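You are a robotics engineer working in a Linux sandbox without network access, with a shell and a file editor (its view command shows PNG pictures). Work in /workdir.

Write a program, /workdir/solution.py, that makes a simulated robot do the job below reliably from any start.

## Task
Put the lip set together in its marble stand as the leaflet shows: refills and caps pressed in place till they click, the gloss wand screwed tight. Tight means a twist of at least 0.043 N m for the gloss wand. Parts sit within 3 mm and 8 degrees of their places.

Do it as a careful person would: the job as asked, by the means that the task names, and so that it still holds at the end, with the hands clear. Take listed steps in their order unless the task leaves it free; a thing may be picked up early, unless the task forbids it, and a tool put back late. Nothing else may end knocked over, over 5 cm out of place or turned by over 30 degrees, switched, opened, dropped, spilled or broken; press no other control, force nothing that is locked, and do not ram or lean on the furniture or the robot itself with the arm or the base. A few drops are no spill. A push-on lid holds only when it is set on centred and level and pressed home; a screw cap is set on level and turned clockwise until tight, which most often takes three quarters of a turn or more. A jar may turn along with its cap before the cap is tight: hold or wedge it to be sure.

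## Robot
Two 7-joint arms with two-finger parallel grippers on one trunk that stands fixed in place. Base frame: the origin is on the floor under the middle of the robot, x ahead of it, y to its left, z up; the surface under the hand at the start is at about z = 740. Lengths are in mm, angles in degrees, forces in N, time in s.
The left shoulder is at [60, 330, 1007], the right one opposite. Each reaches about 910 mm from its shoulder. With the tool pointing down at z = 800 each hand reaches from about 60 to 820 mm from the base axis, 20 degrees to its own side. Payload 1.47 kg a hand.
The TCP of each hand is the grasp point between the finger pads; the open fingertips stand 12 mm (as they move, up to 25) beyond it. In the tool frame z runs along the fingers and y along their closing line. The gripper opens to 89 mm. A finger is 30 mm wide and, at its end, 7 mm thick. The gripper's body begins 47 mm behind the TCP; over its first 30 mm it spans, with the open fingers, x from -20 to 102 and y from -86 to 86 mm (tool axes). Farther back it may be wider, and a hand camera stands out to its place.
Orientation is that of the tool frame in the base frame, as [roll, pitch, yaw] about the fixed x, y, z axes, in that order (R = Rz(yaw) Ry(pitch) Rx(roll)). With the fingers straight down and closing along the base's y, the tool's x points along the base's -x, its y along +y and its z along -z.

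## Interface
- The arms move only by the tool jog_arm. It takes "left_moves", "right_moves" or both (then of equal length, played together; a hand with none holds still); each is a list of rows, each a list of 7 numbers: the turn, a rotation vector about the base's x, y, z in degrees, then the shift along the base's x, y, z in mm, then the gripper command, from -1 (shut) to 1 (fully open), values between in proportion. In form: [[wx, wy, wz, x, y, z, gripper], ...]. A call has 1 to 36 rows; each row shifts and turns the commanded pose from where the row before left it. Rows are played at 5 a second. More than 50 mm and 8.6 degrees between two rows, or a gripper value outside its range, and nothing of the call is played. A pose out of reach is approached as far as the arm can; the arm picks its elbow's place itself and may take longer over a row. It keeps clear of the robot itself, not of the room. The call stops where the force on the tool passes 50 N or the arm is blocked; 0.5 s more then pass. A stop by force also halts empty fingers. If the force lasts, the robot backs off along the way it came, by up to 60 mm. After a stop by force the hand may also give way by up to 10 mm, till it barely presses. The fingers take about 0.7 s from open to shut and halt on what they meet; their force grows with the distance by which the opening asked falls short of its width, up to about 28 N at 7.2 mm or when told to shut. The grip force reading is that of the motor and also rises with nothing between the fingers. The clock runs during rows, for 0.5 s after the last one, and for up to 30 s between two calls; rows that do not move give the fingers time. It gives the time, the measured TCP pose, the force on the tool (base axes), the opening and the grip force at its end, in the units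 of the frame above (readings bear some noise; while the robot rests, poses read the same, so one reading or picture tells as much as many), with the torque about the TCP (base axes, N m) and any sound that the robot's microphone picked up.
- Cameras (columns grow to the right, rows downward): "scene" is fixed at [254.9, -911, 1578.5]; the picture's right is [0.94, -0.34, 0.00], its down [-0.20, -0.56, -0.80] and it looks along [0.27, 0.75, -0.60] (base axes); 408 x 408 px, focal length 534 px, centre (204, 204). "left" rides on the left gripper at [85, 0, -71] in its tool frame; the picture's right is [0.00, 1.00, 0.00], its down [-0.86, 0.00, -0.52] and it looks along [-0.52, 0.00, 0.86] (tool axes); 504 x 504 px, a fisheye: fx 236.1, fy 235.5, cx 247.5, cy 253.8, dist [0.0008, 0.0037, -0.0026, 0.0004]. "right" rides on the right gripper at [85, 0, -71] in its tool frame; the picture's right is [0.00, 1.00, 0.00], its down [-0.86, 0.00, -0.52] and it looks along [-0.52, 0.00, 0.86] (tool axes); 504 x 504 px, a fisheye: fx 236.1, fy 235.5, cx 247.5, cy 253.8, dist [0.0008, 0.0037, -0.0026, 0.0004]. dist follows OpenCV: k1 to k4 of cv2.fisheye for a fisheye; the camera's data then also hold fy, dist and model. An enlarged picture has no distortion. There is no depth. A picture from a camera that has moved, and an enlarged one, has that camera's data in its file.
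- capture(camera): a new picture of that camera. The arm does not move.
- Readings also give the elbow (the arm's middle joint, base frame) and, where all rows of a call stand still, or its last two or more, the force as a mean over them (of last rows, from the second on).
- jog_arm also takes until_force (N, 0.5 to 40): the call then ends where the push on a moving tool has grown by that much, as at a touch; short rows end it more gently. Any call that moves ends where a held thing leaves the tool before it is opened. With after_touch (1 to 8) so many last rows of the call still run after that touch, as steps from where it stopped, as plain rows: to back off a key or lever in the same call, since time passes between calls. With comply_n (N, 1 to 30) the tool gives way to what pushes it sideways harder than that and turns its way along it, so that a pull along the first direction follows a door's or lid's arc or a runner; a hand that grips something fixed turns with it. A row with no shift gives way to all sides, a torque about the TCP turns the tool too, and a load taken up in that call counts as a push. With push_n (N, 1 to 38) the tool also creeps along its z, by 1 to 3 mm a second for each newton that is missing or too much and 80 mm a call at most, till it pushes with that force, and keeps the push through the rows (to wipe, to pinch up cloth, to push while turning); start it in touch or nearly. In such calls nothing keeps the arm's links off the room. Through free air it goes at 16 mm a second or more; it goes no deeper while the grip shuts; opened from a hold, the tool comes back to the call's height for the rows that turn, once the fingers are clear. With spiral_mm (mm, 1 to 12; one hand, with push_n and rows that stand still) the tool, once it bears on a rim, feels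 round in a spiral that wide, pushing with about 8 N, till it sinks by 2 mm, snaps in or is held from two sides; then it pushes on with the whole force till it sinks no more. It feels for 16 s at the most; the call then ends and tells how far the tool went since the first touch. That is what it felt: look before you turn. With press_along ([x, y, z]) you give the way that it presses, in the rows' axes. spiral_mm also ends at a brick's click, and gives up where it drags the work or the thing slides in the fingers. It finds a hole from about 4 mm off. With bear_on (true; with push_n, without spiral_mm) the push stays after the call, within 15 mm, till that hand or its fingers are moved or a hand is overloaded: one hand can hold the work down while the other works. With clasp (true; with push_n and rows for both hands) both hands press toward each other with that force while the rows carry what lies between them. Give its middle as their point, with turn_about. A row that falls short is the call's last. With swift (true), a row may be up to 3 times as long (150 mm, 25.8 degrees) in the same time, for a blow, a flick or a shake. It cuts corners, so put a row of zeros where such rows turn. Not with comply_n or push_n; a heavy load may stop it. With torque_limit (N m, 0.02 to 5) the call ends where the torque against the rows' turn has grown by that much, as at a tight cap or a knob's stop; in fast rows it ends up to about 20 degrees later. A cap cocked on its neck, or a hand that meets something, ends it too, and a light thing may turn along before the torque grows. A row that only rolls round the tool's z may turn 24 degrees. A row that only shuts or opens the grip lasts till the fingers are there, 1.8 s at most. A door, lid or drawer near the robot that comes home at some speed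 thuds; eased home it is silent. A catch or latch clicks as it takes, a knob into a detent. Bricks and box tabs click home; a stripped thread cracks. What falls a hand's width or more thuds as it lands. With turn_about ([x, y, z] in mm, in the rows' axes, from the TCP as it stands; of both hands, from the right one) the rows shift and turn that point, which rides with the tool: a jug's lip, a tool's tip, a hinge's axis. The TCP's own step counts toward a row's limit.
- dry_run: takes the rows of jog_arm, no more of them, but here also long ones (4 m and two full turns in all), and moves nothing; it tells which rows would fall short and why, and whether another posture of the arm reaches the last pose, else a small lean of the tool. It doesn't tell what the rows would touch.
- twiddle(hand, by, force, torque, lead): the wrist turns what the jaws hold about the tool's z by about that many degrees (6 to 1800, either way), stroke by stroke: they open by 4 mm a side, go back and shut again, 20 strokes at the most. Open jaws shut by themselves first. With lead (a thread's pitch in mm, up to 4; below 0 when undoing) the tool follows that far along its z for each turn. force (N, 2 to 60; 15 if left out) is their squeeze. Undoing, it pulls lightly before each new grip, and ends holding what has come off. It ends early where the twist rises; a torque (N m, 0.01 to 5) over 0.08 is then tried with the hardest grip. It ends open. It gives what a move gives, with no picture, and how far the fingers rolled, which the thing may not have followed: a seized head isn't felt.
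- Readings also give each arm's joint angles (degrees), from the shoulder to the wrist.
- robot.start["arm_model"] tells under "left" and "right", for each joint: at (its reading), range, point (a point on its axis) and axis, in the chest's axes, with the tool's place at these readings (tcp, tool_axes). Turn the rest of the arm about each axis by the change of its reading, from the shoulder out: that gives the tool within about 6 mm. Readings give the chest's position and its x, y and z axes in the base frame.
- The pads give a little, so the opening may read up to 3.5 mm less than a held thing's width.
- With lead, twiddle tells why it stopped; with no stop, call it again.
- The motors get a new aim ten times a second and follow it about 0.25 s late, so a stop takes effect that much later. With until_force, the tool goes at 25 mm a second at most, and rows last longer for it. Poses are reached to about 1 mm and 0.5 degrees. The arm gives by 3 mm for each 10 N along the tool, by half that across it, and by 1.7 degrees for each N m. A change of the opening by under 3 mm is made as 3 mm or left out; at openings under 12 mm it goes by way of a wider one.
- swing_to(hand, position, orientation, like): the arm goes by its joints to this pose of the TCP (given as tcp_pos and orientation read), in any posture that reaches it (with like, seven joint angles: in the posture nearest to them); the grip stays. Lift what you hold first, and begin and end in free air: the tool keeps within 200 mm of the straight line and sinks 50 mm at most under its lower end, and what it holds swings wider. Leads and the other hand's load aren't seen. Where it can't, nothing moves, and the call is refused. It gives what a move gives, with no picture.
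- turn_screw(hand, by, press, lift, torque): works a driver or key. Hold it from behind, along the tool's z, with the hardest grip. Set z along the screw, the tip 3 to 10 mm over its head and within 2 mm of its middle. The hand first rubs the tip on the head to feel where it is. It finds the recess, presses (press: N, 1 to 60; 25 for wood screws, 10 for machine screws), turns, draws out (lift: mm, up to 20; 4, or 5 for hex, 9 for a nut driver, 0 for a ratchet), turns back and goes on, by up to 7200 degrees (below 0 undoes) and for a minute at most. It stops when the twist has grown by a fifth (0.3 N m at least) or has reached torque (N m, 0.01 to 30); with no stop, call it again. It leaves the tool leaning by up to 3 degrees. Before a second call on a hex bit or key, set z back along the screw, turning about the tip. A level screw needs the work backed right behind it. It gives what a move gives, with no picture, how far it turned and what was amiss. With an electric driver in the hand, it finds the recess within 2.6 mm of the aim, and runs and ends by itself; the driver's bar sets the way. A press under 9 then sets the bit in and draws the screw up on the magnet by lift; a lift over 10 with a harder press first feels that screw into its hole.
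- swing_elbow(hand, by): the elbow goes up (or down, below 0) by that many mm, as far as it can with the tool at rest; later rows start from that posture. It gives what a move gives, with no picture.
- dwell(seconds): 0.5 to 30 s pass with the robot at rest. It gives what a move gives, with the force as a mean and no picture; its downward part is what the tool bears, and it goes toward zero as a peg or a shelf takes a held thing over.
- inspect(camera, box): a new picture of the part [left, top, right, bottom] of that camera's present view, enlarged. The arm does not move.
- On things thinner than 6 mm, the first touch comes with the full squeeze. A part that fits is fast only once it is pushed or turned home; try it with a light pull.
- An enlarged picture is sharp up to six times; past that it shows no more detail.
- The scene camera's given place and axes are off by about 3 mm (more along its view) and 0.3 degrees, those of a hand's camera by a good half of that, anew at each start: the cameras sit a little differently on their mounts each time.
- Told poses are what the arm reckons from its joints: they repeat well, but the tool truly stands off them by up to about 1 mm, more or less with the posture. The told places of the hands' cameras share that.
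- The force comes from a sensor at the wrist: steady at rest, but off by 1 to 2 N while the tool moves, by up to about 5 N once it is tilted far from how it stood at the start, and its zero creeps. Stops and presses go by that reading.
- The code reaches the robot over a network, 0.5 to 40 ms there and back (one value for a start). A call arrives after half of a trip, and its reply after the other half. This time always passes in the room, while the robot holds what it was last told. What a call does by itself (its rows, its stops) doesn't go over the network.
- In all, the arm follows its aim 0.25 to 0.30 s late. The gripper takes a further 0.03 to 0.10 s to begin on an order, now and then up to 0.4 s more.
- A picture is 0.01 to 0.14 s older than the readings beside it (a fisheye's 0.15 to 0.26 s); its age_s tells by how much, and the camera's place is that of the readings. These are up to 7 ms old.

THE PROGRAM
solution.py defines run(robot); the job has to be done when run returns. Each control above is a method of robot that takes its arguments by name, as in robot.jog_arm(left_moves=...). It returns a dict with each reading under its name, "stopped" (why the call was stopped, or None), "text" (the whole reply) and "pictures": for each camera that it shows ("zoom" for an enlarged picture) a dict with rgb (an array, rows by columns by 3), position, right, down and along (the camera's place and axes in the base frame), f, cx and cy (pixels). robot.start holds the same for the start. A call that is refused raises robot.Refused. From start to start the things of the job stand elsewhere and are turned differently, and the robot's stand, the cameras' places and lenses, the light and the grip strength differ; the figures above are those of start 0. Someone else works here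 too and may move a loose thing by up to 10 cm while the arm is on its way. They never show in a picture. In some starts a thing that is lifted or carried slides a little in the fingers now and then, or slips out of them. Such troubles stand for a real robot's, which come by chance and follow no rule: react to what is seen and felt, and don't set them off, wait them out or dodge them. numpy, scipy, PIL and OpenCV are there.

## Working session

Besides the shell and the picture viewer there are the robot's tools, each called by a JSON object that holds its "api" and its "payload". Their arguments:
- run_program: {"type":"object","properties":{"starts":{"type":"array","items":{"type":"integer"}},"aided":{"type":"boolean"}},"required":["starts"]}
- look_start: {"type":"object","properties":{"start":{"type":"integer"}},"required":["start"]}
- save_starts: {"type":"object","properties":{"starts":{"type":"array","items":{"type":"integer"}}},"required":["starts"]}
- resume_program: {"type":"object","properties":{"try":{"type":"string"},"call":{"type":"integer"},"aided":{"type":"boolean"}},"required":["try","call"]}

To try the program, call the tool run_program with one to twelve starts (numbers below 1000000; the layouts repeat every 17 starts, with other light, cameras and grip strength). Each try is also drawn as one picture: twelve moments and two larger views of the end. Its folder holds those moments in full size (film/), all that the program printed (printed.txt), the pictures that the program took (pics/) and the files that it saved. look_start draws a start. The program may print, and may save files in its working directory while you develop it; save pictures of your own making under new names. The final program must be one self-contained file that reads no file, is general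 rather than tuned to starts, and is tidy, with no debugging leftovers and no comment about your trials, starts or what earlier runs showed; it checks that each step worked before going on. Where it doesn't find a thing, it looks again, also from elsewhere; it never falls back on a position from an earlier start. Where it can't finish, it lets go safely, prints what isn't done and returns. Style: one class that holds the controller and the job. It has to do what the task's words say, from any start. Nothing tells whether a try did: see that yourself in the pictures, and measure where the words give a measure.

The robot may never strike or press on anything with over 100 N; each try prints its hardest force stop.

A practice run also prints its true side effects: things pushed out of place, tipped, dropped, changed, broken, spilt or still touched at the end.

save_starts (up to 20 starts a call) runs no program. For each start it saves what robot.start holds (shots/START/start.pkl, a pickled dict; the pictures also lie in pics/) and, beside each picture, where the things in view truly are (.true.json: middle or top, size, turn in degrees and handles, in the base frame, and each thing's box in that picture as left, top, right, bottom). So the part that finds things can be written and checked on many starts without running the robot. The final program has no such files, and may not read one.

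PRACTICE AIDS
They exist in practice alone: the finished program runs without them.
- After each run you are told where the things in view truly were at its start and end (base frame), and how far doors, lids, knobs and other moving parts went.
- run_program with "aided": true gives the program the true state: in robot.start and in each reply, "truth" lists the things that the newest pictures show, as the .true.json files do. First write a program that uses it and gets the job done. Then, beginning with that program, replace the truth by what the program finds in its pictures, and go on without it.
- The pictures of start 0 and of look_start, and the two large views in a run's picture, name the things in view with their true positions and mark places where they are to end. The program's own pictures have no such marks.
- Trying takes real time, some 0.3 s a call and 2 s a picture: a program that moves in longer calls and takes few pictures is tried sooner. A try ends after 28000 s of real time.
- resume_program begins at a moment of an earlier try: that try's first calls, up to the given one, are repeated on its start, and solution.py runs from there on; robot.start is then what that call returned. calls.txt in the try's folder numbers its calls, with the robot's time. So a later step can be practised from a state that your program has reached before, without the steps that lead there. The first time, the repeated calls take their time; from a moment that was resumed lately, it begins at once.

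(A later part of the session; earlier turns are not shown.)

```bash
cd /workdir && sed -n 960,1260p solution.py
```

```text
            if self.travel(hand, pose):
                self.set_opening(hand, FULL_OPENING)
                return hand
        return None

    # Seeing

    def prepare(self, views, thing, without=()):
        """Notes in each picture how far it sees past everything else that is known."""
        others = [other for other in self.things.values()
                  if other.sure and other.pose is not None and other not in (thing, *without)]
        for view in views:
            size = len(view.rgb)
            pixels = np.transpose(combinations(*[np.arange(1.5, size, 4)] * 2))[:, ::-1]
            eye, lines = view.pose[:3, 3], sight_lines(view, pixels)
            own, halves = joined(finger_boxes(view.opening), housing_boxes())
            blind = np.isfinite(ray_lengths(eye, lines, (view.tool @ own[:-1], halves[:-1])).min(0))
            if view.fisheye:
                blind |= (lines @ view.pose[:3, 2] < 0.52) | (lines @ view.tool[:3, 0] < -0.8)
            depth, claimed = np.where(blind, 0, 2000.0), blind.copy()
            if view.fisheye and self.tabletop is not None:
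                landing = eye[:2] + lines[:, :2] * (eye[2] - TABLE) / np.maximum(-lines[:, 2:], 1e-3)
                claimed |= sample(self.tabletop, (landing[None] - MAP_CORNER) / MAP_CELL)[0] < 1
            for other in others:
                lengths = ray_lengths(eye, lines, (self.where(other) @ other.boxes[0], other.boxes[1])).min(0)
                depth = np.minimum(depth, lengths + 3)
                if not (other.kind in ('stand', 'holder') and thing.how and (thing.examined or thing.parent)):
                    claimed |= np.isfinite(lengths)
            view.depth, view.unclaimed = (
                cv2.resize(cv2.erode(image.reshape(size // 4, -1).astype(np.float32), None), (size, size),
                           interpolation=cv2.INTER_NEAREST) for image in (depth, depth * ~claimed))

    def resting_poses(self, thing, spot):
        """The ways in which a thing can rest on the table, or on a tray there, with its middle over a spot."""
        headings, level = np.arange(0, 360, 30), TABLE
        if thing.kind == 'leaflet':
            poses = turn(z=[-110, -90, -70]) @ turn(x=-36)
        elif thing.how is None:
            poses = turn(z=headings)
        else:
            ends = turn(z=[0, 30, 60]) @ turn(y=[[0], [180]])
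            poses = np.r_[ends.reshape(-1, 4, 4), turn(z=headings) @ turn(y=90)]
            for tray in (self.things['stand'], self.things['holder']):
                base = tray.solids[:1]
                if tray.pose is not None and within(base, apply(inv(tray.pose), np.array([[*spot, TABLE + 8]])))[0]:
                    level = TABLE + base[0].rings[-1, 0]
        poses = poses @ shift(z=-thing.height / 2)
        return shift(*spot, level - lowest(thing.boxes, poses)) @ poses

    def find_tabletop(self, views):
        """Maps the table's top, so that nothing beside it is taken for a part."""
        self.prepare(views, self.things['leaflet'])
        wood = cv2.morphologyEx(np.uint8(votes_for('wood', views, 0) > 0.8), cv2.MORPH_OPEN, np.ones((7, 7)))
        largest = max(cv2.findContours(wood, cv2.RETR_EXTERNAL, cv2.CHAIN_APPROX_SIMPLE)[0], key=cv2.contourArea)
        corners = cv2.boxPoints(cv2.minAreaRect(largest)).astype(np.int32)
        self.tabletop = cv2.erode(cv2.fillConvexPoly(np.zeros(wood.shape, np.float32), corners, 1), np.ones((7, 7)))

    def likely_spots(self, thing, views, count):
        """The places on the table over which the pictures agree best on the thing's colour."""
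        heights = [60] if thing.kind == 'leaflet' else [12, 35]
        votes = np.max([cv2.GaussianBlur(votes_for(thing.colour, views, height), (0, 0), thing.size / 30)
                        for height in heights], 0) * self.tabletop
        spots = []
        while len(spots) < count and (not spots or votes.max() > 0.15):
            spots.append(MAP[np.unravel_index(votes.argmax(), votes.shape)])
            votes[np.linalg.norm(MAP - spots[-1], axis=2) < 0.7 * thing.size] = 0
        return spots

    def guesses(self, thing, views):
        """Where wide pictures may show a thing, the likeliest pose first."""
        if not views:
            return []
        self.prepare(views, thing, self.family(thing))
        basis = freedom((thing.size / 7, thing.size / 7, 0, 0, 0, 12))
        starts = [self.resting_poses(thing, spot) for spot in self.likely_spots(thing, views, 3)]
        found = [match_colours(thing, poses, views, basis) for poses in starts]
        found += [match_colours(thing, home[None], views, basis / 5) for _, home in self.homes(thing)]
        poses = []
        for pose, score in sorted(found, key=lambda guess: -guess[1]):
            if score > 0 and all(np.linalg.norm(middle(thing, pose) - middle(thing, other)) > 20 for other in poses):
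                poses.append(pose)
        if thing.examined and not thing.how:
            return [pose @ turn(z=180 * (pose[:3, 0] @ thing.pose[:3, 0] < 0)) for pose in poses]
        return poses

    def homes(self, thing):
        """The things that are made to carry a part, each with the part's pose there."""
        places = [('holder', STOCK[thing.name])] if thing.name in STOCK else []
        if thing.how and (self.taker(thing).kind == 'stand' or self.taker(thing).fast):
            places.append(SEATS[thing.name])
        return [(self.things[name], self.where(self.things[name]) @ shift(*place)) for name, place in places
                if self.things[name].pose is not None]

    def bearer(self, thing, pose):
        """The thing that carries a part at this pose, if it sits there as it should."""
        for bearer, home in self.homes(thing):
            offset = inv(home) @ pose
            leeway = 2 if thing.fast else 1
            if (np.hypot(*offset[:2, 3]) < 7 * leeway and lean(offset) < 8 * leeway
                    and -3 * leeway < offset[2, 3] < thing.how.loose + 3 * leeway):
                return bearer
        return None

    def survey(self, places):
        """Wide pictures from above of places on the table."""
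        views = []
        for x, y in places:
            hand = self.go_and_face(np.array([x, y, TABLE]), 300, UP, sorted(HANDS, reverse=y < 0)[:1])
            hand = hand or self.go_and_face(np.array([x, y, TABLE]), 300, UP)
            if hand:
                views.append(self.picture(hand))
        return views

    def take_stock(self):
        """Gets a first idea of where everything is."""
        for hand in HANDS:
            self.calibrate(hand)
        views = [self.develop(hand, self.robot.start['pictures'][hand]) for hand in HANDS]
        views += self.survey(OVERVIEW)
        self.find_tabletop(views)
        holder = self.things['holder']
        for thing in self.things.values():
            if thing.name not in STOCK:
                thing.pose = next(iter(self.guesses(thing, views)), None)
            elif holder.pose is not None:
                self.note(thing, holder.pose @ shift(*STOCK[thing.name]), holder)
        for thing in self.things.values():
            thing.sure = thing.how is None or thing.name in STOCK

    def trials_for(self, part):
        """The fits that are worth trying on a part about where it is thought to be, the likeliest first."""
        pose, how = self.where(part), part.how
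        near, level = freedom((4, 4, 0, 0, 0, 10)), freedom((1.5, 1.5, 1, 0.3, 0.3, 3))
        sitting, askew = freedom((0.7, 0.7, 2, 0.3, 0.3, 3)), freedom((1.5, 1.5, 1.5, 3, 3, 3))
        spot, yaws = middle(part, pose)[:2], turn(z=np.arange(0, 1 if how.round else 90, 15))
        homes = [home for _, home in self.homes(part) if np.linalg.norm(home[:2, 3] - spot) < 20]
        resting = np.r_[pose[None], self.resting_poses(part, spot)]
        trials = [(home @ shift(z=height), None, sitting) for home in homes for height in (how.loose / 2, 0, how.loose)]
        trials += [(start, near, level) for start in (pose, pose @ shift(z=part.height) @ turn(y=180))]
        if upright(pose) and not how.round:
            trials += [(pose @ yaw, freedom((3, 3, 0, 0, 0, 0)), level) for yaw in yaws]
        trials += [(resting, freedom((9, 9, 0, 0, 0, 15)), level)]
        # A part that was dropped may be perched on the rim of its seat, or lean on something.
        trials += [(home @ shift(z=how.entry) @ yaw, None, askew, 0.1) for home in homes for yaw in yaws]
        return trials + [(resting, freedom((9, 9, 8, 18, 18, 18)), askew, 0.12)]

    def recognise(self, thing, views):
        """Settles a thing's pose from close views, whichever way round it lies. False if it is not in them."""
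        self.prepare(views, thing)
        if thing.how is None:
            near, level = freedom((4, 4, 0, 0, 0, 10)), freedom((1.5, 1.5, 1, 0.3, 0.3, 3))
            trials = [(thing.pose @ turn(z=yaw), near, level) for yaw in ((0,) if thing.examined else (0, 180))]
            pose = best_fit(thing, views, trials, enough=np.inf)
        else:
            pose = best_fit(thing, views, self.trials_for(thing))
        thing.sure = pose is not None
        if thing.sure:
            pose = rolled(pose, UP) if thing.how and thing.how.round and not upright(pose) else pose
            self.note(thing, pose, self.bearer(thing, pose))
            thing.examined = True
        return thing.sure

    def refit(self, hand, thing):
        """Sharpens a thing's pose by one look from where the hand is. False if it is not about there."""
        before, views = self.where(thing), [self.close_up(hand, thing, 10 if thing.hand else 4)]
        self.prepare(views, thing)
        if thing.hand:
            # A held part may have slid between the pads.
            axes = self.tool(hand)[:3, :3]
            fine = freedom((1.3, 0.3, 1.3, 0.3, 2.5, 0.3), axes)
            slides = np.transpose(combinations(np.arange(-12, 13, 4), [0], np.arange(-4, 21, 4))) @ axes.T
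            trials = [(shift(*slide) @ before, None, fine, 0.008 * np.linalg.norm(slide) - 0.04)
                      for slide in sorted(slides, key=np.linalg.norm)]
        else:
            fine = freedom((1.5, 1.5, 1, 0.4, 0.4, 2))
            trials = [(before, None, fine), (before, freedom((4, 4, 0, 0, 0, 4)), fine)]
        pose = best_fit(thing, views, trials)
        if pose is None:
            return False
        if thing.parent:
            base = self.base_of(thing)
            base.pose = shift(*(middle(thing, pose) - middle(thing, before))[:2]) @ base.pose
        pose = rolled(pose, before[:3, 0]) if thing.how and thing.how.round else pose
        self.note(thing, pose, thing.parent, thing.hand)
        return True

    def examine(self, thing):
        """Looks closely from two sides at a thing, and at what it stands in; again if it lay off the aim."""
        for _ in range(3):
            subjects = [self.base_of(thing), thing] if thing.parent else [thing]
            pose = self.where(thing)
            way = self.where(subjects[0])[:2, 1] if upright(pose) else pose[:2, 2]
            pictures = []
            for side in (1, -1):
                hand = self.go_and_face(middle(thing, pose), 115, (*side * way, 1.3), target=thing)
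                if hand:
                    pictures.append([self.close_up(hand, subject, 15) for subject in subjects])
            if not (pictures and all(map(self.recognise, subjects, zip(*pictures)))):
                return False
            found = self.where(thing)
            if np.linalg.norm(middle(thing, found) - middle(thing, pose)) < 16 and abs(found[:, 2] @ pose[:, 2]) > 0.8:
                break
        return True

    def locate(self, thing):
        """Makes sure where a thing is. If it has gone, searches near its last place, then the whole table."""
        searches = [OVERVIEW, np.add(OVERVIEW, (-70, 0)) * (1, 1.8)]
        if thing.pose is not None:
            if self.examine(thing):
                return True
            if thing.parent and self.locate(self.base_of(thing)) and self.examine(thing):
                return True
            searches.insert(0, self.where(thing)[:2, 3] + [(-60, -70), (-60, 70)])
        for places in searches:
            for pose in self.guesses(thing, self.survey(places))[:3]:
                self.note(thing, pose)
                if self.examine(thing):
                    return True
        return False

    # Planning

    def effort(self, hand, part, tools, wider=0.0):
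        """What it costs to grip or let go of a part at each tool pose, and the joint angles there."""
        _, first, index = np.unique(tools.reshape(len(tools), -1).round(2) + 0.0, axis=0,
                                    return_index=True, return_inverse=True)
        tools, obstacles = tools[first], self.obstacles(without=self.family(part))
        joints, spare = self.inverse(hand, tools)
        spare = np.minimum(spare, self.inverse(hand, shift(z=65) @ tools, joints)[1])
        fits, roomy = (self.room(tools, part.how.width + wider + extra, obstacles) > 1 for extra in (8, 20))
        cost = 0.15 * (180 - lean(tools)) + 0.5 * np.maximum(20 - spare, 0) + 10 * ~roomy
        cost += 12 * repeats(part, tools, 10)
        cost[~fits | (spare <= 0) | (self.arm_room(hand, joints, obstacles) < 10)] = np.inf
        return cost[index.ravel()], joints[index.ravel()]

    def plan(self, part, start, berth):
        """The hand and the hold that take a part from a pose to a berth most easily, or None."""
        goals, plans = self.poses_at(berth), []
        options = holds_for(part, start, goals[0], berth)
        for hand in HANDS if options else ():
            pick_costs, pick_joints = self.effort(hand, part, start @ options[0])
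            usable = np.isfinite(pick_costs)
            if not usable.any():
                continue
            holds, hold_costs, shorts = (column[usable] for column in options)
            tools = shift(z=shorts)[:, None] @ goals @ holds[:, None]
            costs, joints = self.effort(hand, part, tools.reshape(-1, 4, 4))
            turning = np.abs(joints.reshape(len(holds), -1, 7) - pick_joints[usable, None]).max(2)
            totals = (costs.reshape(turning.shape) + 0.03 * turning).min(1) + hold_costs + pick_costs[usable]
            plans.append(Record(hand=hand, hold=holds[totals.argmin()], berth=berth,
                                cost=totals.min() + 3 * (hand != self.working)))
        return cheapest(plans)

    def free_spots(self, part):
        """Roomy places on the table that both hands reach, the nearest to the part first."""
        spots = shift(*combinations(np.arange(400, 640, 40), np.arange(-200, 201, 40)), TABLE + 30)
        room = gap((spots[:, None], np.array([[1.0, 1, 1]])), self.obstacles(self.family(part), floor=TABLE - 99))
        cost = np.linalg.norm(spots[:, :2, 3] - self.where(part)[:2, 3], axis=1) - 6 * np.minimum(room, 100)
        return spots[np.argsort(cost)[:3], :2, 3]

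    def plan_detour(self, part, start):
        """A plan that sets a part down on the table where it is easier to take on, or None."""
        if not self.plan(part, start, berth_at(start)):
            return None
        attitudes = [turn(z=heading) @ turn(y=90) @ turn(z=roll)
                     for heading in (180, 0, 90, 270, 135, 225, 45, 315) for roll in (0, 90, 180, 270)]
        if part.kind != 'wand':
            attitudes = [turn(z=heading) for heading in (0, 30, 60, 90, 180, 270)] + attitudes
        for spot in self.free_spots(part):
            for attitude in attitudes:
                if attitude[2, :3] @ start[2, :3] < -0.1:
                    continue
                pose = attitude @ shift(z=-part.height / 2)
                pose = shift(*spot, TABLE - lowest(part.boxes, pose)) @ pose
                plan = self.plan(part, start, berth_at(pose))
                if plan and self.plan(part, pose, self.seat(part)):
                    return plan
        return None

    def plan_fetch(self, part):
        """A plan that brings a part to its seat or nearer to that, or None.

        Where no square grip reaches it, the fingers come askew and turn it as they shut.
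        """
        pose = self.where(part)
        for skew in (0, 15, -15, 25, -25):
            start = nudged(pose, np.array([0, 0, 0, 0, 0, skew]), UP * part.height / 2)
            plan = self.plan(part, start, self.seat(part)) or self.plan_detour(part, start)
            if plan:
                plan.hold = inv(pose) @ start @ plan.hold
                return plan
        return None

    def plan_rescue(self, part):
        """A plan without a berth that lifts a part out of an awkward place by any grip at all, or None."""
        pose, plans = self.where(part), []
        tilts, heights, depths = combinations((0, 20, 40, 60), np.linspace(*part.how.band, 5)[1:], (3, 7, 11))
        for heading in range(0, 360, 15):
            tips = shift(*apply(pose, np.outer(heights, UP)).T) @ pointing(heading, tilts) @ shift(z=depths)
            wider = breadth(part, pose, tips[0]) - part.how.width
            tools = tips @ shift(z=-fingertip(part.how.width + wider))
```

```bash
cd /workdir && sed -n 1260,1545p solution.py
```

```text
            tools = tips @ shift(z=-fingertip(part.how.width + wider))
            for hand in HANDS if abs(tips[0, :3, 1] @ pose[:3, 2]) < 0.55 else ():
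                costs = self.effort(hand, part, tools, wider)[0] + wider - depths
                costs += 0.3 * np.abs(heights - np.mean(part.how.band))
                plans.append(Record(hand=hand, hold=inv(pose) @ tools[costs.argmin()], berth=None, cost=costs.min()))
        return cheapest(plans)

    def shortfall(self, part, goal, berth):
        """How far above its goal the held part has to be let go, for the fingers' sake."""
        return max(berth.sunk + 1.5 - finger_gap(part, goal, goal @ inv(part.pose)), 0)

    def easiest_goal(self, part, berth):
        """The number of the berth's pose that the held part reaches most easily, or None."""
        goals = self.poses_at(berth)
        short = self.shortfall(part, goals[0], berth)
        costs, joints = self.effort(part.hand, part, shift(z=short) @ goals @ inv(part.pose))
        costs += 0.05 * np.abs(joints - self.joints(part.hand)).max(1)
        return costs.argmin() if np.isfinite(costs.min()) and short < berth.drop + 4 else None

    # Handling

    def hover(self, hand, tool, level):
        """The tool pose raised till the whole hand is above a level."""
        return self.lifted(hand, tool, max(level - lowest(hand_boxes(20), tool), 0))

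    def free_opening(self, part, tool):
        """How wide the fingers can stand round a part."""
        obstacles = self.obstacles(without=self.family(part))
        width = breadth(part, self.where(part), tool)
        roomy = (extra for extra in (20, 14) if self.room(tool[None], width + extra, obstacles)[0] > 1)
        return width + next(roomy, 8)

    def take(self, part, plan):
        """Grips a part, looking at it again on the way down. False if it is not in the hand after that."""
        hand = plan.hand
        if not self.travel(hand, self.hover(hand, self.where(part) @ plan.hold, OVERHEAD + 28)):
            return False
        self.set_opening(hand, self.free_opening(part, self.where(part) @ plan.hold))
        if not self.refit(hand, part):
            return False
        top = highest(part.boxes, self.where(part)) + 4
        near = self.hover(hand, self.where(part) @ plan.hold, top)
        if self.slide(hand, near, 5, until_force=6) and self.refit(hand, part):
            tool = self.where(part) @ plan.hold
            if (self.settle(hand, shift(z=near[2, 3] - tool[2, 3]) @ tool)
                    and self.rise(hand, tool[2, 3] - near[2, 3], step=3, until_force=5)):
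                pose = self.where(part)
                self.set_opening(hand, 0)
                if -4.5 < self.opening(hand) - part.how.width < (2.5 if plan.berth else 30):
                    self.note(part, pose, hand=hand)
                    part.pose = squared(part, part.pose)
                    return True
                self.set_opening(hand, self.free_opening(part, tool))
        self.slide(hand, near)
        return False

    def still_held(self, part):
        """False, and a note of where it fell, if the part has left the fingers."""
        if part.hand and self.opening(part.hand) < part.how.width - 5:
            self.note(part, self.resting_poses(part, middle(part, self.where(part))[:2])[-1])
            part.sure = False
        return bool(part.hand)

    def let_go(self, part, pose):
        """Opens the fingers round a part that comes to rest at this pose, and lifts the hand clear."""
        hand = part.hand
        self.set_opening(hand, self.free_opening(part, self.tool(hand)))
        self.note(part, pose, self.bearer(part, pose))
        self.rise(hand, max(highest(part.boxes, pose) + 8 - lowest(finger_boxes(20), self.tool(hand)), 10), step=8)

    def lookout(self, part, goal, berth):
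        """The tool pose near a berth from which the camera sees most of it past the held part."""
        hand, how = part.hand, part.how
        around = self.family(self.base_of(berth.parent)) if berth.parent else []
        level = max([TABLE] + [highest(thing.boxes, self.where(thing)) for thing in around]) + 14
        tool = self.lifted(hand, goal @ inv(part.pose), level - lowest(part.boxes, goal))
        if berth.parent is None:
            return tool
        steps, rim = np.arange(-100, 101, 20), np.array([-1, 0, 1]) * (how.width / 2 + 4)
        offsets = np.array(combinations(steps, steps, (0, 25)))
        tools = shift(*offsets) @ tool
        points = apply(goal, np.transpose(combinations(rim, rim, how.entry - np.array([0, 10, 20]))))
        screens = self.obstacles(without=around[:1] + self.family(berth.parent), floor=TABLE - 99)
        poses, halves = joined(finger_boxes(how.width), (part.pose @ part.boxes[0], part.boxes[1]))
        costs = 0.3 * np.linalg.norm(offsets, axis=0)
        for number, eye in enumerate(tools @ self.cameras[hand].mount):
            sights, boxes = points - eye[:3, 3], joined(screens, (tools[number] @ poses, halves))
            hidden = ray_lengths(eye[:3, 3], unit(sights), boxes).min(0) < np.linalg.norm(sights, axis=1)
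            aside = (unit(sights) @ eye[:3, 2] < 0.65) | (unit(sights) @ tool[:3, 0] < -0.75)
            costs[number] += 100 * np.mean(hidden | aside) + 100 * max(unit(sights)[:, 2].mean() ** 2 - 0.8, 0)
        (joints, spare), obstacles = self.inverse(hand, tools), self.obstacles()
        costs += 500 * (self.room(tools, how.width, obstacles, part) < 12) + 30 * repeats(part, tools, 40)
        costs += 200 * ((spare < 0) | (self.arm_room(hand, joints, obstacles) < 10))
        return tools[costs.argmin()]

    def follow_up(self, hand, thing):
        """Looks for a thing that may have been moved, without moving the hand."""
        before = thing.pose
        for pose in self.guesses(thing, [self.picture(hand)])[:2]:
            thing.pose = pose
            if self.recognise(thing, [self.close_up(hand, thing, 15)]):
                return
            thing.pose, thing.sure = before, True

    def deliver(self, part, berth):
        """Carries the held part to a berth and sets it in. Gives the pose that it rests at there, or None."""
        hand = part.hand
        for _ in range(4):
            choice = self.easiest_goal(part, berth) if self.still_held(part) else None
            if choice is None:
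                break
            goal = self.poses_at(berth)[choice]
            lookout = self.lookout(part, goal, berth)
            part.tried += [lookout, goal @ inv(part.pose)]
            if not (self.carry(hand, lookout) and self.still_held(part)):
                continue
            self.refit(hand, part)
            if berth.parent and not self.refit(hand, berth.parent):
                self.follow_up(hand, self.base_of(berth.parent))
            elif self.insert(part, self.poses_at(berth)[choice], berth):
                return self.poses_at(berth)[choice]
        return None

    def insert(self, part, goal, berth):
        """Lowers the held part onto its goal, feeling for the way in if it meets a rim."""
        hand, how = part.hand, part.how
        tool, short = goal @ inv(part.pose), self.shortfall(part, goal, berth)
        entry, rest = (how.entry, max(short, how.loose)) if berth.parent else (0, short)
        above = shift(z=self.aim[hand][2, 3] - tool[2, 3]) @ tool
        if not (self.slide(hand, above, 10) and self.slide(hand, shift(z=entry + 8) @ tool, 4, until_force=5)
                and self.settle(hand, shift(z=entry + 4) @ tool)):
            return False
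        self.rise(hand, (short or -1.5) - entry - 4, step=1.5, until_force=5, comply_n=2)
        heights = [np.inf, np.inf]
        while self.still_held(part):
            heights.append(self.tool(hand)[2, 3] - tool[2, 3])
            if part.clicked or heights[-1] < rest + 3.5:
                return True
            if heights[-1] > heights[-3] - 1:
                break
            stuck = berth.parent and heights[-1] > heights[-2] - 1
            self.push(hand, 8, **({'spiral_mm': 3} if stuck else {'comply_n': 2}))
        return False

    def push(self, hand, force, **options):
        self.follow(hand, np.array([self.aim[hand]] * 8), push_n=force, press_along=[0, 0, -1], **options)

    def press(self, part):
        """Presses the held part down, harder step by step, till it clicks."""
        hand = part.hand
        limit = self.tool(hand)[2, 3] - part.how.loose - 4
        for force in (10, 14, 17, 20, 23, 26):
            if part.clicked or self.tool(hand)[2, 3] < limit:
                break
            self.push(hand, force, comply_n=2)
        return part.clicked

    def screw(self, part):
        """Turns the held wand clockwise till it is tight."""
        hand = part.hand
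        if lean(self.tool(hand)) < 176 or np.hypot(*part.pose[:2, 3]) > 2.5:
            return self.screw_aslant(part)
        self.call('twiddle', hand=hand, by=900, force=15, torque=0.07, lead=THREAD_PITCH)
        self.aim[hand] = self.tool(hand)
        self.grip[hand] = 2 * self.opening(hand) / FULL_OPENING - 1
        return 'torque' in str(self.state['stopped'])

    def screw_aslant(self, part):
        """Screws the wand in with a hand that is not in line with it and swings round it, stroke by stroke."""
        hand, start, axis = part.hand, self.aim[part.hand], shift(*self.where(part)[:3, 3])

        def swing_round(target, pace, lead=0.0, **options):
            angle = target - difference(start, self.aim[hand])[0][2]
            angles = np.linspace(0, angle, int(abs(angle) / pace) + 2)[1:]
            screwing = axis @ shift(z=lead * angles / 360) @ turn(z=angles) @ inv(axis)
            return self.follow(hand, screwing @ self.aim[hand], **options)

        swings = np.arange(-50, 51, 5)
        costs = self.effort(hand, part, axis @ turn(z=swings) @ inv(axis) @ start)[0]
        barred = swings[np.isinf(costs) | (np.abs(swings) == 50)]
        first, last = barred[barred > 0].min() - 5, barred[barred < 0].max() + 5
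        resisted, stalls = False, 0
        for _ in range(8 + 720 // max(first - last, 20)):
            # Once the thread resists, slow strokes draw it tight, till two in a row stall at their outset.
            outset, pace, limit = self.aim[hand], *((1, 0.09) if resisted else (3, 0.05))
            resisted = not swing_round(last, pace, THREAD_PITCH, torque_limit=limit)
            stalls = stalls + 1 if resisted and pace == 1 and apart(outset, self.aim[hand])[0] < 8 else 0
            self.set_opening(hand, part.how.width + 8)
            if stalls == 2 or not swing_round(first, 8):
                break
            self.set_opening(hand, 0)
        return stalls == 2

    def fasten(self, part, goal):
        if part.how.fastening is None:
            return True
        if self.shortfall(part, goal, self.seat(part)) > 0.5:
            return False
        return self.press(part) if part.how.fastening == 'press' else self.screw(part)

    def put_down(self, part):
        """Lowers the held part onto a free spot of the table, however it lies in the hand."""
        hand = part.hand
        any(self.carry(hand, shift(*spot, OVERHEAD + 90) @ pointing(180, 0)) for spot in self.free_spots(part))
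        self.rise(hand, TABLE - lowest(part.boxes, self.where(part)), step=4, until_force=4)
        if self.still_held(part):
            self.let_go(part, self.where(part))

    # The job

    def advance(self, part):
        """Brings a part into its seat and fastens it, or does as much of that as one grip allows."""
        seated = part.how.fastening and part.parent is self.taker(part)
        origin = berth_at(part.pose, part.parent, part.how.sunk if seated else 0)
        if seated:
            plan = self.plan(part, self.where(part), origin)
        else:
            plan = self.plan_fetch(part) or self.plan_rescue(part)
        if plan is None:
            return
        part.tried.append(self.where(part) @ plan.hold)
        if not self.take(part, plan) or plan.berth is None:
            return
        goal = self.poses_at(origin)[0] if seated else self.deliver(part, plan.berth)
        if goal is not None and plan.berth.parent:
            # The twist reads poorly in a slanted hand, so a wand that came in one gets a new grip first.
            regrip = part.how.fastening == 'screw' and not seated and lean(self.tool(plan.hand)) < 160
            part.fast = not regrip and self.fasten(part, goal)
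        if goal is None:
            goal = self.deliver(part, origin)
        if goal is not None:
            self.let_go(part, goal)

    def install(self, part):
        """Does one step of the leaflet, and takes it up again from whatever state a mishap leaves."""
        taker, depth = self.taker(part), SEATS[part.name][1][2]
        secure = self.install if taker.how else self.locate
        for repeat in range(12):
            found = self.locate(part) or secure(taker) and self.locate(part)
            home = found and part.parent is taker and part.pose[2, 3] < depth + 2
            part.fast = home and (part.fast or part.clicked or part.how.fastening is None)
            if part.fast or not found:
                return found
            if repeat and part.parent is not taker and not secure(taker):
                return False
            self.attempt(self.advance, part)
            if self.still_held(part):
                self.put_down(part)
        return False

    def assemble(self):
        """Finds everything and does the leaflet's steps, up to one that cannot be done."""
        self.take_stock()
        for thing in self.things.values():
            if thing.kind != 'leaflet' and thing.name not in STOCK:
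                self.locate(thing)
        # The caps get a second look at the end: they show that all below them has stayed in place.
        steps = [*SEATS, 'black cap', 'pink cap']
        return self.things['stand'].examined and all(self.install(self.things[name]) for name in steps)

    def withdraw(self, hand):
        if self.load(hand):
            self.put_down(self.load(hand))
        self.park(hand)

    def attempt(self, action, *arguments, **options):
        """Does an action, or as much of it as the robot accepts."""
        try:
            action(*arguments, **options)
        except self.robot.Refused as refusal:
            print(f'The robot refused a move: {refusal}')

    def run(self):
        self.attempt(self.assemble)
        for hand in HANDS:
            self.attempt(self.withdraw, hand)
        missing = [name for name in SEATS if not self.things[name].fast]
        if missing:
            print('Not done:', ', '.join(missing))


def run(robot):
    LipSetJob(robot).run()
```

{"api": "run_program", "payload": {"starts": [316,317,318,319,320,321,322,323,324,325], "aided": false}}

```text
start 316: the program ran to its end; ended at 941 s after 602 calls; force stops 0; side effects: none; picture: runs/043_start316/film.png
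truly, at the start (base frame, mm): marble lipstick stand middle [776.0, 270.0, 753.0], turned 55.0 degrees; lipstick case middle [867.0, 394.0, 762.0], turned -126.0 degrees; lipstick case middle [588.0, 167.0, 762.0], turned -30.0 degrees; lip gloss tube middle [507.0, 184.0, 772.0], turned -116.0 degrees; lipstick refill middle [694.0, -84.0, 778.0], turned -94.0 degrees; square lipstick cap middle [597.0, 336.0, 752.0], turned -28.0 degrees; lipstick refill middle [697.0, -40.0, 778.0], turned -94.0 degrees; square lipstick cap middle [771.0, 56.0, 752.0], turned -99.0 degrees; gloss wand middle [690.0, -140.0, 799.0], turned -94.0 degrees; refill holder middle [694.0, -92.0, 771.0], turned -94.0 degrees
truly, at the end (base frame, mm): marble lipstick stand middle [776.0, 270.0, 753.0], turned 55.0 degrees; lipstick case middle [747.0, 228.0, 770.0], turned -125.0 degrees; lipstick case middle [777.0, 270.0, 770.0], turned -35.0 degrees; lip gloss tube middle [806.0, 313.0, 780.0], turned -127.0 degrees; square lipstick cap middle [747.0, 228.0, 806.0], turned -125.0 degrees; lipstick refill middle [777.0, 270.0, 790.0], turned -50.0 degrees; square lipstick cap middle [777.0, 270.0, 806.0], turned 145.0 degrees; gloss wand middle [806.0, 313.0, 802.0], turned 128.0 degrees

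start 317: the program ran to its end; ended at 895 s after 595 calls; force stops 0; side effects: none; picture: runs/043_start317/film.png
truly, at the start (base frame, mm): marble lipstick stand middle [526.0, 103.0, 753.0], turned -177.0 degrees; lipstick case middle [518.0, -51.0, 762.0], turned -36.0 degrees; lipstick case middle [589.0, 14.0, 762.0], turned 80.0 degrees; lip gloss tube middle [742.0, -77.0, 772.0], turned -163.0 degrees; lipstick refill middle [636.0, -98.0, 778.0], turned -103.0 degrees; square lipstick cap middle [573.0, 216.0, 752.0], turned -157.0 degrees; lipstick refill middle [646.0, -55.0, 778.0], turned -103.0 degrees; square lipstick cap middle [750.0, 113.0, 752.0], turned 177.0 degrees; gloss wand middle [623.0, -152.0, 799.0], turned -103.0 degrees; refill holder middle [634.0, -106.0, 771.0], turned -103.0 degrees
truly, at the end (base frame, mm): marble lipstick stand middle [527.0, 107.0, 753.0], turned -176.0 degrees; lipstick case middle [579.0, 110.0, 770.0], turned -86.0 degrees; lipstick case middle [527.0, 107.0, 770.0], turned 94.0 degrees; lip gloss tube middle [475.0, 103.0, 780.0], turned -175.0 degrees; lipstick refill middle [579.0, 110.0, 790.0], turned -101.0 degrees; square lipstick cap middle [579.0, 110.0, 806.0], turned 94.0 degrees; lipstick refill middle [527.0, 107.0, 790.0], turned -101.0 degrees; square lipstick cap middle [527.0, 107.0, 806.0], turned -175.0 degrees; gloss wand middle [475.0, 103.0, 802.0], turned 79.0 degrees

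start 318: the program ran to its end; ended at 1030 s after 692 calls; force stops 0; side effects: none; picture: runs/043_start318/film.png
truly, at the start (base frame, mm): marble lipstick stand middle [645.0, -66.0, 753.0], turned 10.0 degrees; lipstick case middle [427.0, 258.0, 762.0], turned 111.0 degrees; lipstick case middle [723.0, 300.0, 762.0], turned -81.0 degrees; lip gloss tube middle [594.0, 47.0, 772.0], turned -30.0 degrees; lipstick refill middle [642.0, -249.0, 778.0], turned -60.0 degrees; square lipstick cap middle [520.0, 151.0, 752.0], turned -46.0 degrees; lipstick refill middle [620.0, -211.0, 778.0], turned -60.0 degrees; square lipstick cap middle [719.0, 95.0, 752.0], turned 175.0 degrees; gloss wand middle [670.0, -298.0, 799.0], turned -60.0 degrees; refill holder middle [646.0, -256.0, 771.0], turned -60.0 degrees
truly, at the end (base frame, mm): marble lipstick stand middle [645.0, -66.0, 753.0], turned 10.0 degrees; lipstick case middle [595.0, -75.0, 770.0], turned 100.0 degrees; lipstick case middle [646.0, -66.0, 770.0], turned -80.0 degrees; lip gloss tube middle [696.0, -57.0, 780.0], turned -82.0 degrees; square lipstick cap middle [595.0, -75.0, 806.0], turned -79.0 degrees; lipstick refill middle [646.0, -66.0, 790.0], turned -50.0 degrees; square lipstick cap middle [646.0, -66.0, 806.0], turned -169.0 degrees; gloss wand middle [696.0, -57.0, 802.0], turned 129.0 degrees

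start 319: the program ran to its end; ended at 781 s after 529 calls; force stops 0; side effects: none; picture: runs/043_start319/film.png
truly, at the start (base frame, mm): marble lipstick stand middle [502.0, 57.0, 753.0], turned 92.0 degrees; lipstick case middle [686.0, 159.0, 762.0], turned 146.0 degrees; lipstick case middle [641.0, 275.0, 762.0], turned 60.0 degrees; lip gloss tube middle [673.0, -31.0, 772.0], turned -154.0 degrees; lipstick refill middle [626.0, -143.0, 778.0], turned -62.0 degrees; square lipstick cap middle [758.0, 254.0, 752.0], turned 101.0 degrees; lipstick refill middle [605.0, -104.0, 778.0], turned -62.0 degrees; square lipstick cap middle [516.0, 292.0, 752.0], turned 73.0 degrees; gloss wand middle [652.0, -192.0, 799.0], turned -62.0 degrees; refill holder middle [630.0, -150.0, 771.0], turned -62.0 degrees
truly, at the end (base frame, mm): marble lipstick stand middle [502.0, 57.0, 753.0], turned 92.0 degrees; lipstick case middle [504.0, 5.0, 770.0], turned 92.0 degrees; lipstick case middle [502.0, 57.0, 770.0], turned 2.0 degrees; lip gloss tube middle [500.0, 109.0, 780.0], turned -177.0 degrees; lipstick refill middle [504.0, 5.0, 790.0], turned -58.0 degrees; square lipstick cap middle [504.0, 5.0, 806.0], turned -178.0 degrees; lipstick refill middle [502.0, 57.0, 790.0], turned -58.0 degrees; square lipstick cap middle [502.0, 57.0, 806.0], turned 91.0 degrees; gloss wand middle [500.0, 109.0, 802.0], turned 124.0 degrees

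start 320: the program ran to its end; ended at 784 s after 501 calls; force stops 0; side effects: none; picture: runs/043_start320/film.png
truly, at the start (base frame, mm): marble lipstick stand middle [580.0, 42.0, 753.0], turned 152.0 degrees; lipstick case middle [489.0, 276.0, 762.0], turned 179.0 degrees; lipstick case middle [713.0, 13.0, 762.0], turned 66.0 degrees; lip gloss tube middle [802.0, -8.0, 772.0], turned -176.0 degrees; lipstick refill middle [708.0, -296.0, 778.0], turned -114.0 degrees; square lipstick cap middle [591.0, 219.0, 752.0], turned -77.0 degrees; lipstick refill middle [727.0, -256.0, 778.0], turned -114.0 degrees; square lipstick cap middle [740.0, -71.0, 752.0], turned -9.0 degrees; gloss wand middle [685.0, -347.0, 799.0], turned -114.0 degrees; refill holder middle [705.0, -303.0, 771.0], turned -114.0 degrees
truly, at the end (base frame, mm): marble lipstick stand middle [581.0, 42.0, 753.0], turned 152.0 degrees; lipstick case middle [627.0, 18.0, 770.0], turned 152.0 degrees; lipstick case middle [581.0, 42.0, 770.0], turned 62.0 degrees; lip gloss tube middle [535.0, 66.0, 780.0], turned -116.0 degrees; square lipstick cap middle [627.0, 18.0, 806.0], turned 152.0 degrees; square lipstick cap middle [581.0, 42.0, 806.0], turned 62.0 degrees; gloss wand middle [535.0, 66.0, 802.0], turned 96.0 degrees

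start 321: the program ran to its end; ended at 908 s after 628 calls; force stops 0; side effects: none; picture: runs/043_start321/film.png
truly, at the start (base frame, mm): marble lipstick stand middle [406.0, 271.0, 753.0], turned -50.0 degrees; lipstick case middle [749.0, 197.0, 762.0], turned -48.0 degrees; lipstick case middle [681.0, 167.0, 762.0], turned -68.0 degrees; lip gloss tube middle [744.0, -94.0, 772.0], turned -73.0 degrees; lipstick refill middle [564.0, 9.0, 778.0], turned -62.0 degrees; square lipstick cap middle [557.0, 368.0, 752.0], turned 148.0 degrees; lipstick refill middle [544.0, 47.0, 778.0], turned -62.0 degrees; square lipstick cap middle [678.0, -27.0, 752.0], turned -58.0 degrees; gloss wand middle [591.0, -41.0, 799.0], turned -62.0 degrees; refill holder middle [568.0, 1.0, 771.0], turned -62.0 degrees
truly, at the end (base frame, mm): marble lipstick stand middle [406.0, 272.0, 753.0], turned -50.0 degrees; lipstick case middle [373.0, 311.0, 770.0], turned 40.0 degrees; lipstick case middle [406.0, 272.0, 770.0], turned -50.0 degrees; lip gloss tube middle [439.0, 232.0, 780.0], turned -49.0 degrees; lipstick refill middle [373.0, 311.0, 790.0], turned -33.0 degrees; square lipstick cap middle [373.0, 311.0, 806.0], turned 130.0 degrees; lipstick refill middle [406.0, 272.0, 790.0], turned -5.0 degrees; square lipstick cap middle [406.0, 272.0, 806.0], turned 40.0 degrees; gloss wand middle [439.0, 232.0, 802.0], turned -166.0 degrees

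start 322: the program ran to its end; ended at 749 s after 493 calls; force stops 0; side effects: none; picture: runs/043_start322/film.png
truly, at the start (base frame, mm): marble lipstick stand middle [594.0, 10.0, 753.0], turned -56.0 degrees; lipstick case middle [376.0, 14.0, 762.0], turned -131.0 degrees; lipstick case middle [546.0, 225.0, 762.0], turned 37.0 degrees; lip gloss tube middle [721.0, -96.0, 772.0], turned 108.0 degrees; lipstick refill middle [637.0, -227.0, 778.0], turned -58.0 degrees; square lipstick cap middle [548.0, 437.0, 752.0], turned -130.0 degrees; lipstick refill middle [614.0, -190.0, 778.0], turned -58.0 degrees; square lipstick cap middle [716.0, 37.0, 752.0], turned 78.0 degrees; gloss wand middle [666.0, -275.0, 799.0], turned -58.0 degrees; refill holder middle [641.0, -234.0, 771.0], turned -58.0 degrees; lip set leaflet middle [861.0, 28.0, 873.0], turned -90.0 degrees
truly, at the end (base frame, mm): marble lipstick stand middle [594.0, 10.0, 753.0], turned -56.0 degrees; lipstick case middle [565.0, 53.0, 770.0], turned -146.0 degrees; lipstick case middle [594.0, 10.0, 770.0], turned 34.0 degrees; lip gloss tube middle [623.0, -33.0, 780.0], turned 124.0 degrees; square lipstick cap middle [565.0, 53.0, 806.0], turned -146.0 degrees; square lipstick cap middle [594.0, 10.0, 806.0], turned -146.0 degrees; gloss wand middle [623.0, -33.0, 802.0], turned 124.0 degrees

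start 323: the program ran to its end; ended at 877 s after 590 calls; force stops 0; side effects: none; picture: runs/043_start323/film.png
truly, at the start (base frame, mm): marble lipstick stand middle [520.0, 128.0, 753.0], turned 40.0 degrees; lipstick case middle [780.0, -71.0, 762.0], turned -34.0 degrees; lipstick case middle [644.0, 331.0, 762.0], turned 54.0 degrees; lip gloss tube middle [779.0, 12.0, 772.0], turned -103.0 degrees; lipstick refill middle [607.0, -211.0, 778.0], turned -124.0 degrees; square lipstick cap middle [674.0, 189.0, 752.0], turned 85.0 degrees; lipstick refill middle [632.0, -175.0, 778.0], turned -124.0 degrees; square lipstick cap middle [686.0, -90.0, 752.0], turned 64.0 degrees; gloss wand middle [576.0, -258.0, 799.0], turned -124.0 degrees; refill holder middle [603.0, -218.0, 771.0], turned -124.0 degrees
truly, at the end (base frame, mm): marble lipstick stand middle [520.0, 128.0, 753.0], turned 40.0 degrees; lipstick case middle [480.0, 95.0, 770.0], turned 40.0 degrees; lipstick case middle [520.0, 128.0, 770.0], turned 40.0 degrees; lip gloss tube middle [560.0, 162.0, 780.0], turned -53.0 degrees; lipstick refill middle [480.0, 95.0, 790.0], turned -110.0 degrees; square lipstick cap middle [480.0, 95.0, 806.0], turned -140.0 degrees; lipstick refill middle [520.0, 128.0, 790.0], turned -109.0 degrees; square lipstick cap middle [520.0, 128.0, 806.0], turned -50.0 degrees; gloss wand middle [560.0, 162.0, 802.0], turned 124.0 degrees

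start 324: the program ran to its end; ended at 727 s after 483 calls; force stops 0; side effects: none; picture: runs/043_start324/film.png
truly, at the start (base frame, mm): marble lipstick stand middle [436.0, -58.0, 753.0], turned 131.0 degrees; lipstick case middle [669.0, 357.0, 762.0], turned -45.0 degrees; lipstick case middle [583.0, 255.0, 762.0], turned 95.0 degrees; lip gloss tube middle [595.0, -5.0, 772.0], turned 93.0 degrees; lipstick refill middle [681.0, -241.0, 778.0], turned -117.0 degrees; square lipstick cap middle [652.0, 176.0, 752.0], turned 179.0 degrees; lipstick refill middle [701.0, -202.0, 778.0], turned -117.0 degrees; square lipstick cap middle [591.0, 364.0, 752.0], turned 91.0 degrees; gloss wand middle [656.0, -291.0, 799.0], turned -117.0 degrees; refill holder middle [678.0, -249.0, 771.0], turned -117.0 degrees
truly, at the end (base frame, mm): marble lipstick stand middle [436.0, -58.0, 753.0], turned 131.0 degrees; lipstick case middle [471.0, -98.0, 770.0], turned -49.0 degrees; lipstick case middle [437.0, -59.0, 770.0], turned 41.0 degrees; lip gloss tube middle [402.0, -19.0, 780.0], turned 42.0 degrees; square lipstick cap middle [471.0, -98.0, 806.0], turned 41.0 degrees; square lipstick cap middle [437.0, -59.0, 806.0], turned 41.0 degrees; gloss wand middle [402.0, -19.0, 802.0], turned 134.0 degrees

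start 325: the program ran to its end; ended at 991 s after 654 calls; force stops 0; side effects: none; picture: runs/043_start325/film.png
truly, at the start (base frame, mm): marble lipstick stand middle [736.0, -222.0, 753.0], turned -83.0 degrees; lipstick case middle [502.0, -103.0, 762.0], turned -104.0 degrees; lipstick case middle [576.0, 63.0, 762.0], turned 14.0 degrees; lip gloss tube middle [562.0, 137.0, 772.0], turned 63.0 degrees; lipstick refill middle [518.0, -259.0, 778.0], turned -54.0 degrees; square lipstick cap middle [701.0, -37.0, 752.0], turned 177.0 degrees; lipstick refill middle [492.0, -224.0, 778.0], turned -54.0 degrees; square lipstick cap middle [568.0, -61.0, 752.0], turned -145.0 degrees; gloss wand middle [551.0, -305.0, 799.0], turned -54.0 degrees; refill holder middle [523.0, -266.0, 771.0], turned -54.0 degrees
truly, at the end (base frame, mm): marble lipstick stand middle [737.0, -222.0, 753.0], turned -83.0 degrees; lipstick case middle [731.0, -170.0, 770.0], turned -173.0 degrees; lipstick case middle [737.0, -222.0, 770.0], turned 7.0 degrees; lip gloss tube middle [743.0, -274.0, 780.0], turned 5.0 degrees; square lipstick cap middle [731.0, -170.0, 806.0], turned -173.0 degrees; square lipstick cap middle [737.0, -222.0, 806.0], turned -173.0 degrees; gloss wand middle [743.0, -274.0, 802.0], turned 95.0 degrees; refill holder middle [523.0, -266.0, 771.0], turned -54.0 degrees
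```

```bash
cd /workdir && for d in runs/042_* runs/043_*; do echo "$d printed=$(wc -c < $d/printed.txt) twiddles=$(grep -c twiddle $d/calls.txt) at $(grep twiddle $d/calls.txt | cut -d' ' -f1 | tr '\n' ' ') of $(wc -l < $d/calls.txt)"; done; ls src; ls *.py *.sh; cat src/x_dev.py | head -80
```

```text
runs/042_start306 printed=0 twiddles=0 at  of 548
runs/042_start307 printed=0 twiddles=1 at 535  of 570
runs/042_start308 printed=0 twiddles=0 at  of 631
runs/042_start309 printed=0 twiddles=0 at  of 540
runs/042_start310 printed=0 twiddles=1 at 445  of 480
runs/042_start311 printed=0 twiddles=0 at  of 663
runs/042_start312 printed=0 twiddles=1 at 492  of 529
runs/042_start313 printed=0 twiddles=1 at 579  of 615
runs/042_start314 printed=0 twiddles=0 at  of 682
runs/042_start315 printed=0 twiddles=0 at  of 558
runs/043_start316 printed=0 twiddles=0 at  of 602
runs/043_start317 printed=0 twiddles=1 at 558  of 594
runs/043_start318 printed=0 twiddles=0 at  of 692
runs/043_start319 printed=0 twiddles=1 at 493  of 529
runs/043_start320 printed=0 twiddles=1 at 464  of 500
runs/043_start321 printed=0 twiddles=1 at 593  of 628
runs/043_start322 printed=0 twiddles=1 at 453  of 493
runs/043_start323 printed=0 twiddles=0 at  of 590
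runs/043_start324 printed=0 twiddles=1 at 448  of 483
runs/043_start325 printed=0 twiddles=0 at  of 654
a2_things.py
a3_fit.py
a4_holds.py
a_head.py
b_init.py
c_motion.py
d_camera.py
e_see.py
f_plan.py
g_job.py
x_collect.py
x_dev.py
x_drop.py
x_fing.py
x_res.py
x_screw.py
x_undo.py
z_run.py
brief.py
build.sh
col.py
dims.py
dv.py
e1.py
e2.py
e3.py
e4.py
e5.py
e6.py
ed.py
ends.py
grid.py
kin.py
lay.py
mkres.py
mont.py
off.py
rect.py
rp.py
seg.sh
sh.py
solution.py
t1.py
t2.py
t3.py
t_10.py
t_18.py
t_c2.py
t_c3.py
t_c4.py
t_c5.py
t_cal.py
t_col.py
t_dims.py
t_dims2.py
t_dims3.py
t_dims4.py
t_edge.py
t_fing.py
t_inhand.py
t_plan.py
t_re.py
t_rec.py
t_seat.py
t_show.py
t_survey.py
t_trav.py
xl2.py
xlib.py


import time, pickle, traceback
from PIL import Image
np.set_printoptions(precision=1,suppress=True,linewidth=200)
LOG=open('log.txt','w'); DEPTH=[0]; SPY=[None]; FITS=[]
def log(*a): print('%5.0f %4d'%(SPY[0].t,SPY[0].n),'  '*DEPTH[0]+' '.join(str(x) for x in a),file=LOG,flush=True)
class Spy:
    def __init__(s,r): s.r=r; s.start=r.start; s.Refused=r.Refused; s.t=0; s.n=0; s.now=[]; s.known={}; s.last=r.start; s.pics=0; s.wait=0
    def __getattr__(s,k):
        def f(**a):
            s.n+=1; t0=time.time()
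            try: rep=getattr(s.r,k)(**a)
            except s.r.Refused as e: s.n-=1; log('REFUSED',k,str(e)[:150]); raise
            s.wait+=time.time()-t0
            if k in('capture','inspect'): s.now=rep.get('truth') or []; s.pics+=1
            elif k=='dry_run':
                bad=[(x,str(v)[:150]) for x,v in rep.items() if 'short' in x and v]
                if bad: log('DRY',bad)
            else:
                s.t=rep.get('t',s.t); s.last=rep
                h=s.h=a.get('hand') or ('left' if 'left_moves' in a else 'right' if 'right_moves' in a else getattr(s,'h','left'))
                opts={x:v for x,v in a.items() if x in('push_n','spiral_mm','torque_limit','comply_n')}
                extra={x:v for x,v in rep.items() if not x.startswith(('left','right','chest')) and x not in('t','text','truth','pictures','taken') and not x.startswith('stopped')}
                if k=='swing_elbow': log('elbow',rep[h+'_joint angles'],rep[h+'_elbow'],rep['text'][:0])
                if rep.get('stopped') or extra or opts or (k=='dwell' and a['seconds']==1): log('>',k,opts or '',rep[h+'_tcp_pos'],'F',rep[h+'_force'],'T',rep[h+'_wrist_torque'],'w',rep[h+'_width'],'g',rep[h+'_finger_force'],str(rep['stopped'] or '').split('): ')[-1][:60],extra or '')
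            return rep
        return f
def versus(j,th):
    if th.pose is None: return 'nowhere'
    P=j.where(th); c=middle(th,P); T=[t for t in SPY[0].now if th.kind in t['name'] and not(th.kind=='refill' and 'holder' in t['name'])]
    s='%s lean %.1f in %s'%(c,lean(P),th.hand or (th.parent and th.parent.name))
    if not T: return s
    t=min(T,key=lambda t:np.linalg.norm(t['centre']-c)); return s+' err %s tilt %s'%(c-t['centre'],t['tilt'])
def overlay(th,pose,views,name):
    ims=[]
    for v in views:
        im=v.rgb.copy(); p,_=visible_edges(th,pose,v)
        for u in project(v,apply(pose,p)): cv2.circle(im,tuple(int(np.clip(round(a*16),-9999,99999)) for a in u),11,(0,255,0),-1,cv2.LINE_AA,4)
        ims.append(im)
    Image.fromarray(np.hstack(ims)).save(name,quality=88)
_fit=fit
def fit(thing,views,*a):
    r=_fit(thing,views,*a); FITS.append((r,views)); return r
def wrap(name,quiet=False):
    f=getattr(LipSetJob,name)
    def g(j,*a,**k):
        th=next((x for x in a if isinstance(x,Record) and hasattr(x,'kind')),None); label=name+' '+(th.name if th else '')+' '+' '.join(x for x in a if isinstance(x,str))
        if not quiet: log(label,'{')
        if name in('refit','recognise'): FITS.clear(); before=j.where(th); snap={n:(t.pose,t.parent and t.parent.name,t.hand,t.fast,t.sure,t.examined) for n,t in j.things.items()}
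        had=th and th.hand; DEPTH[0]+=not quiet; t0=time.process_time()
        try: r=f(j,*a,**k)
        finally: DEPTH[0]-=not quiet
        out=r if isinstance(r,(bool,np.bool_)) or r is None else ''
        if name in('refit','recognise'):
            best,views=max(FITS,key=lambda x:x[0].quality); tag='%04d_%s'%(SPY[0].n,th.name.replace(' ','_'))
            overlay(th,best.pose,views,'fit_%s.jpg'%tag)
            pickle.dump(dict(op=name,name=th.name,snap=snap,state={k:v for k,v in j.state.items() if k.startswith(('left','right'))},tabletop=j.tabletop>0,truth=SPY[0].now,views=[{k:v for k,v in vars(v).items() if k in('pose','focal','centre','fisheye','tool','opening','number','wood')} for v in views]),open('fit_%s.pkl'%tag,'wb'))
            out='%s [%s] moved %s -> %s'%(r,' '.join('%.2f/%.2f/%.1f'%(x.support,x.colour,x.gold) for x,_ in FITS),middle(th,j.where(th))-middle(th,before),versus(j,th)); FITS.clear()
        if name.startswith('plan') and r: 
            T=j.where(th)@r.hold; out='%s cost %.0f pick tilt %.0f hold %s lean %.0f cpu %.1f'%(r.hand,r.cost,180-lean(T),r.hold[:3,3],180-lean(r.hold),time.process_time()-t0)
        if name=='insert' and th.hand: out='%s off goal (tool axes) %s base %s'%(r,((j.where(th)[:3,3]-a[1][:3,3])@j.tool(th.hand)[:3,:3]),j.where(th)[:3,3]-a[1][:3,3])
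        if name=='lookout': out='offset %s tilt %.0f cam %s cpu %.1f'%((r@th.pose)[:3,3]-a[1][:3,3],180-lean(r),'up' if r[2,0]>0 else 'down',time.process_time()-t0)
        if name=='unwind': out='%s %s %s'%(r,j.joints(a[0]),j.tool(a[0])[:3,3])
        if name=='guesses': out=[middle(th,p).round() for p in r]
        if name=='calibrate': c=j.cameras[a[0]]; out=c.mount[:3,3]
        if name in('travel','carry','go_and_face','settle','still_held') and r or name=='still_held' and not had: return r
        log('}' if not quiet else '',label,out); return r
    setattr(LipSetJob,name,g)
for n in 'install locate take deliver insert fasten plan_detour follow_up put_down screw_aslant unwind'.split(): wrap(n)
for n in 'calibrate guesses recognise refit plan plan_rescue travel carry go_and_face settle still_held let_go lookout'.split(): wrap(n,True)
_dev=LipSetJob.develop
def develop(j,hand,pic): view=_dev(j,hand,pic); view.number=SPY[0].n; view.wood=j.cameras[hand].wood; return view
LipSetJob.develop=develop
def run(robot):
    SPY[0]=Spy(robot); t0=time.time()
    try: LipSetJob(SPY[0]).run()
    except Exception: log(traceback.format_exc()); print(traceback.format_exc()[-300:])
    log('END real %.0f wait %.0f cpu %.0f pics %d'%(time.time()-t0,SPY[0].wait,time.process_time(),SPY[0].pics))
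```

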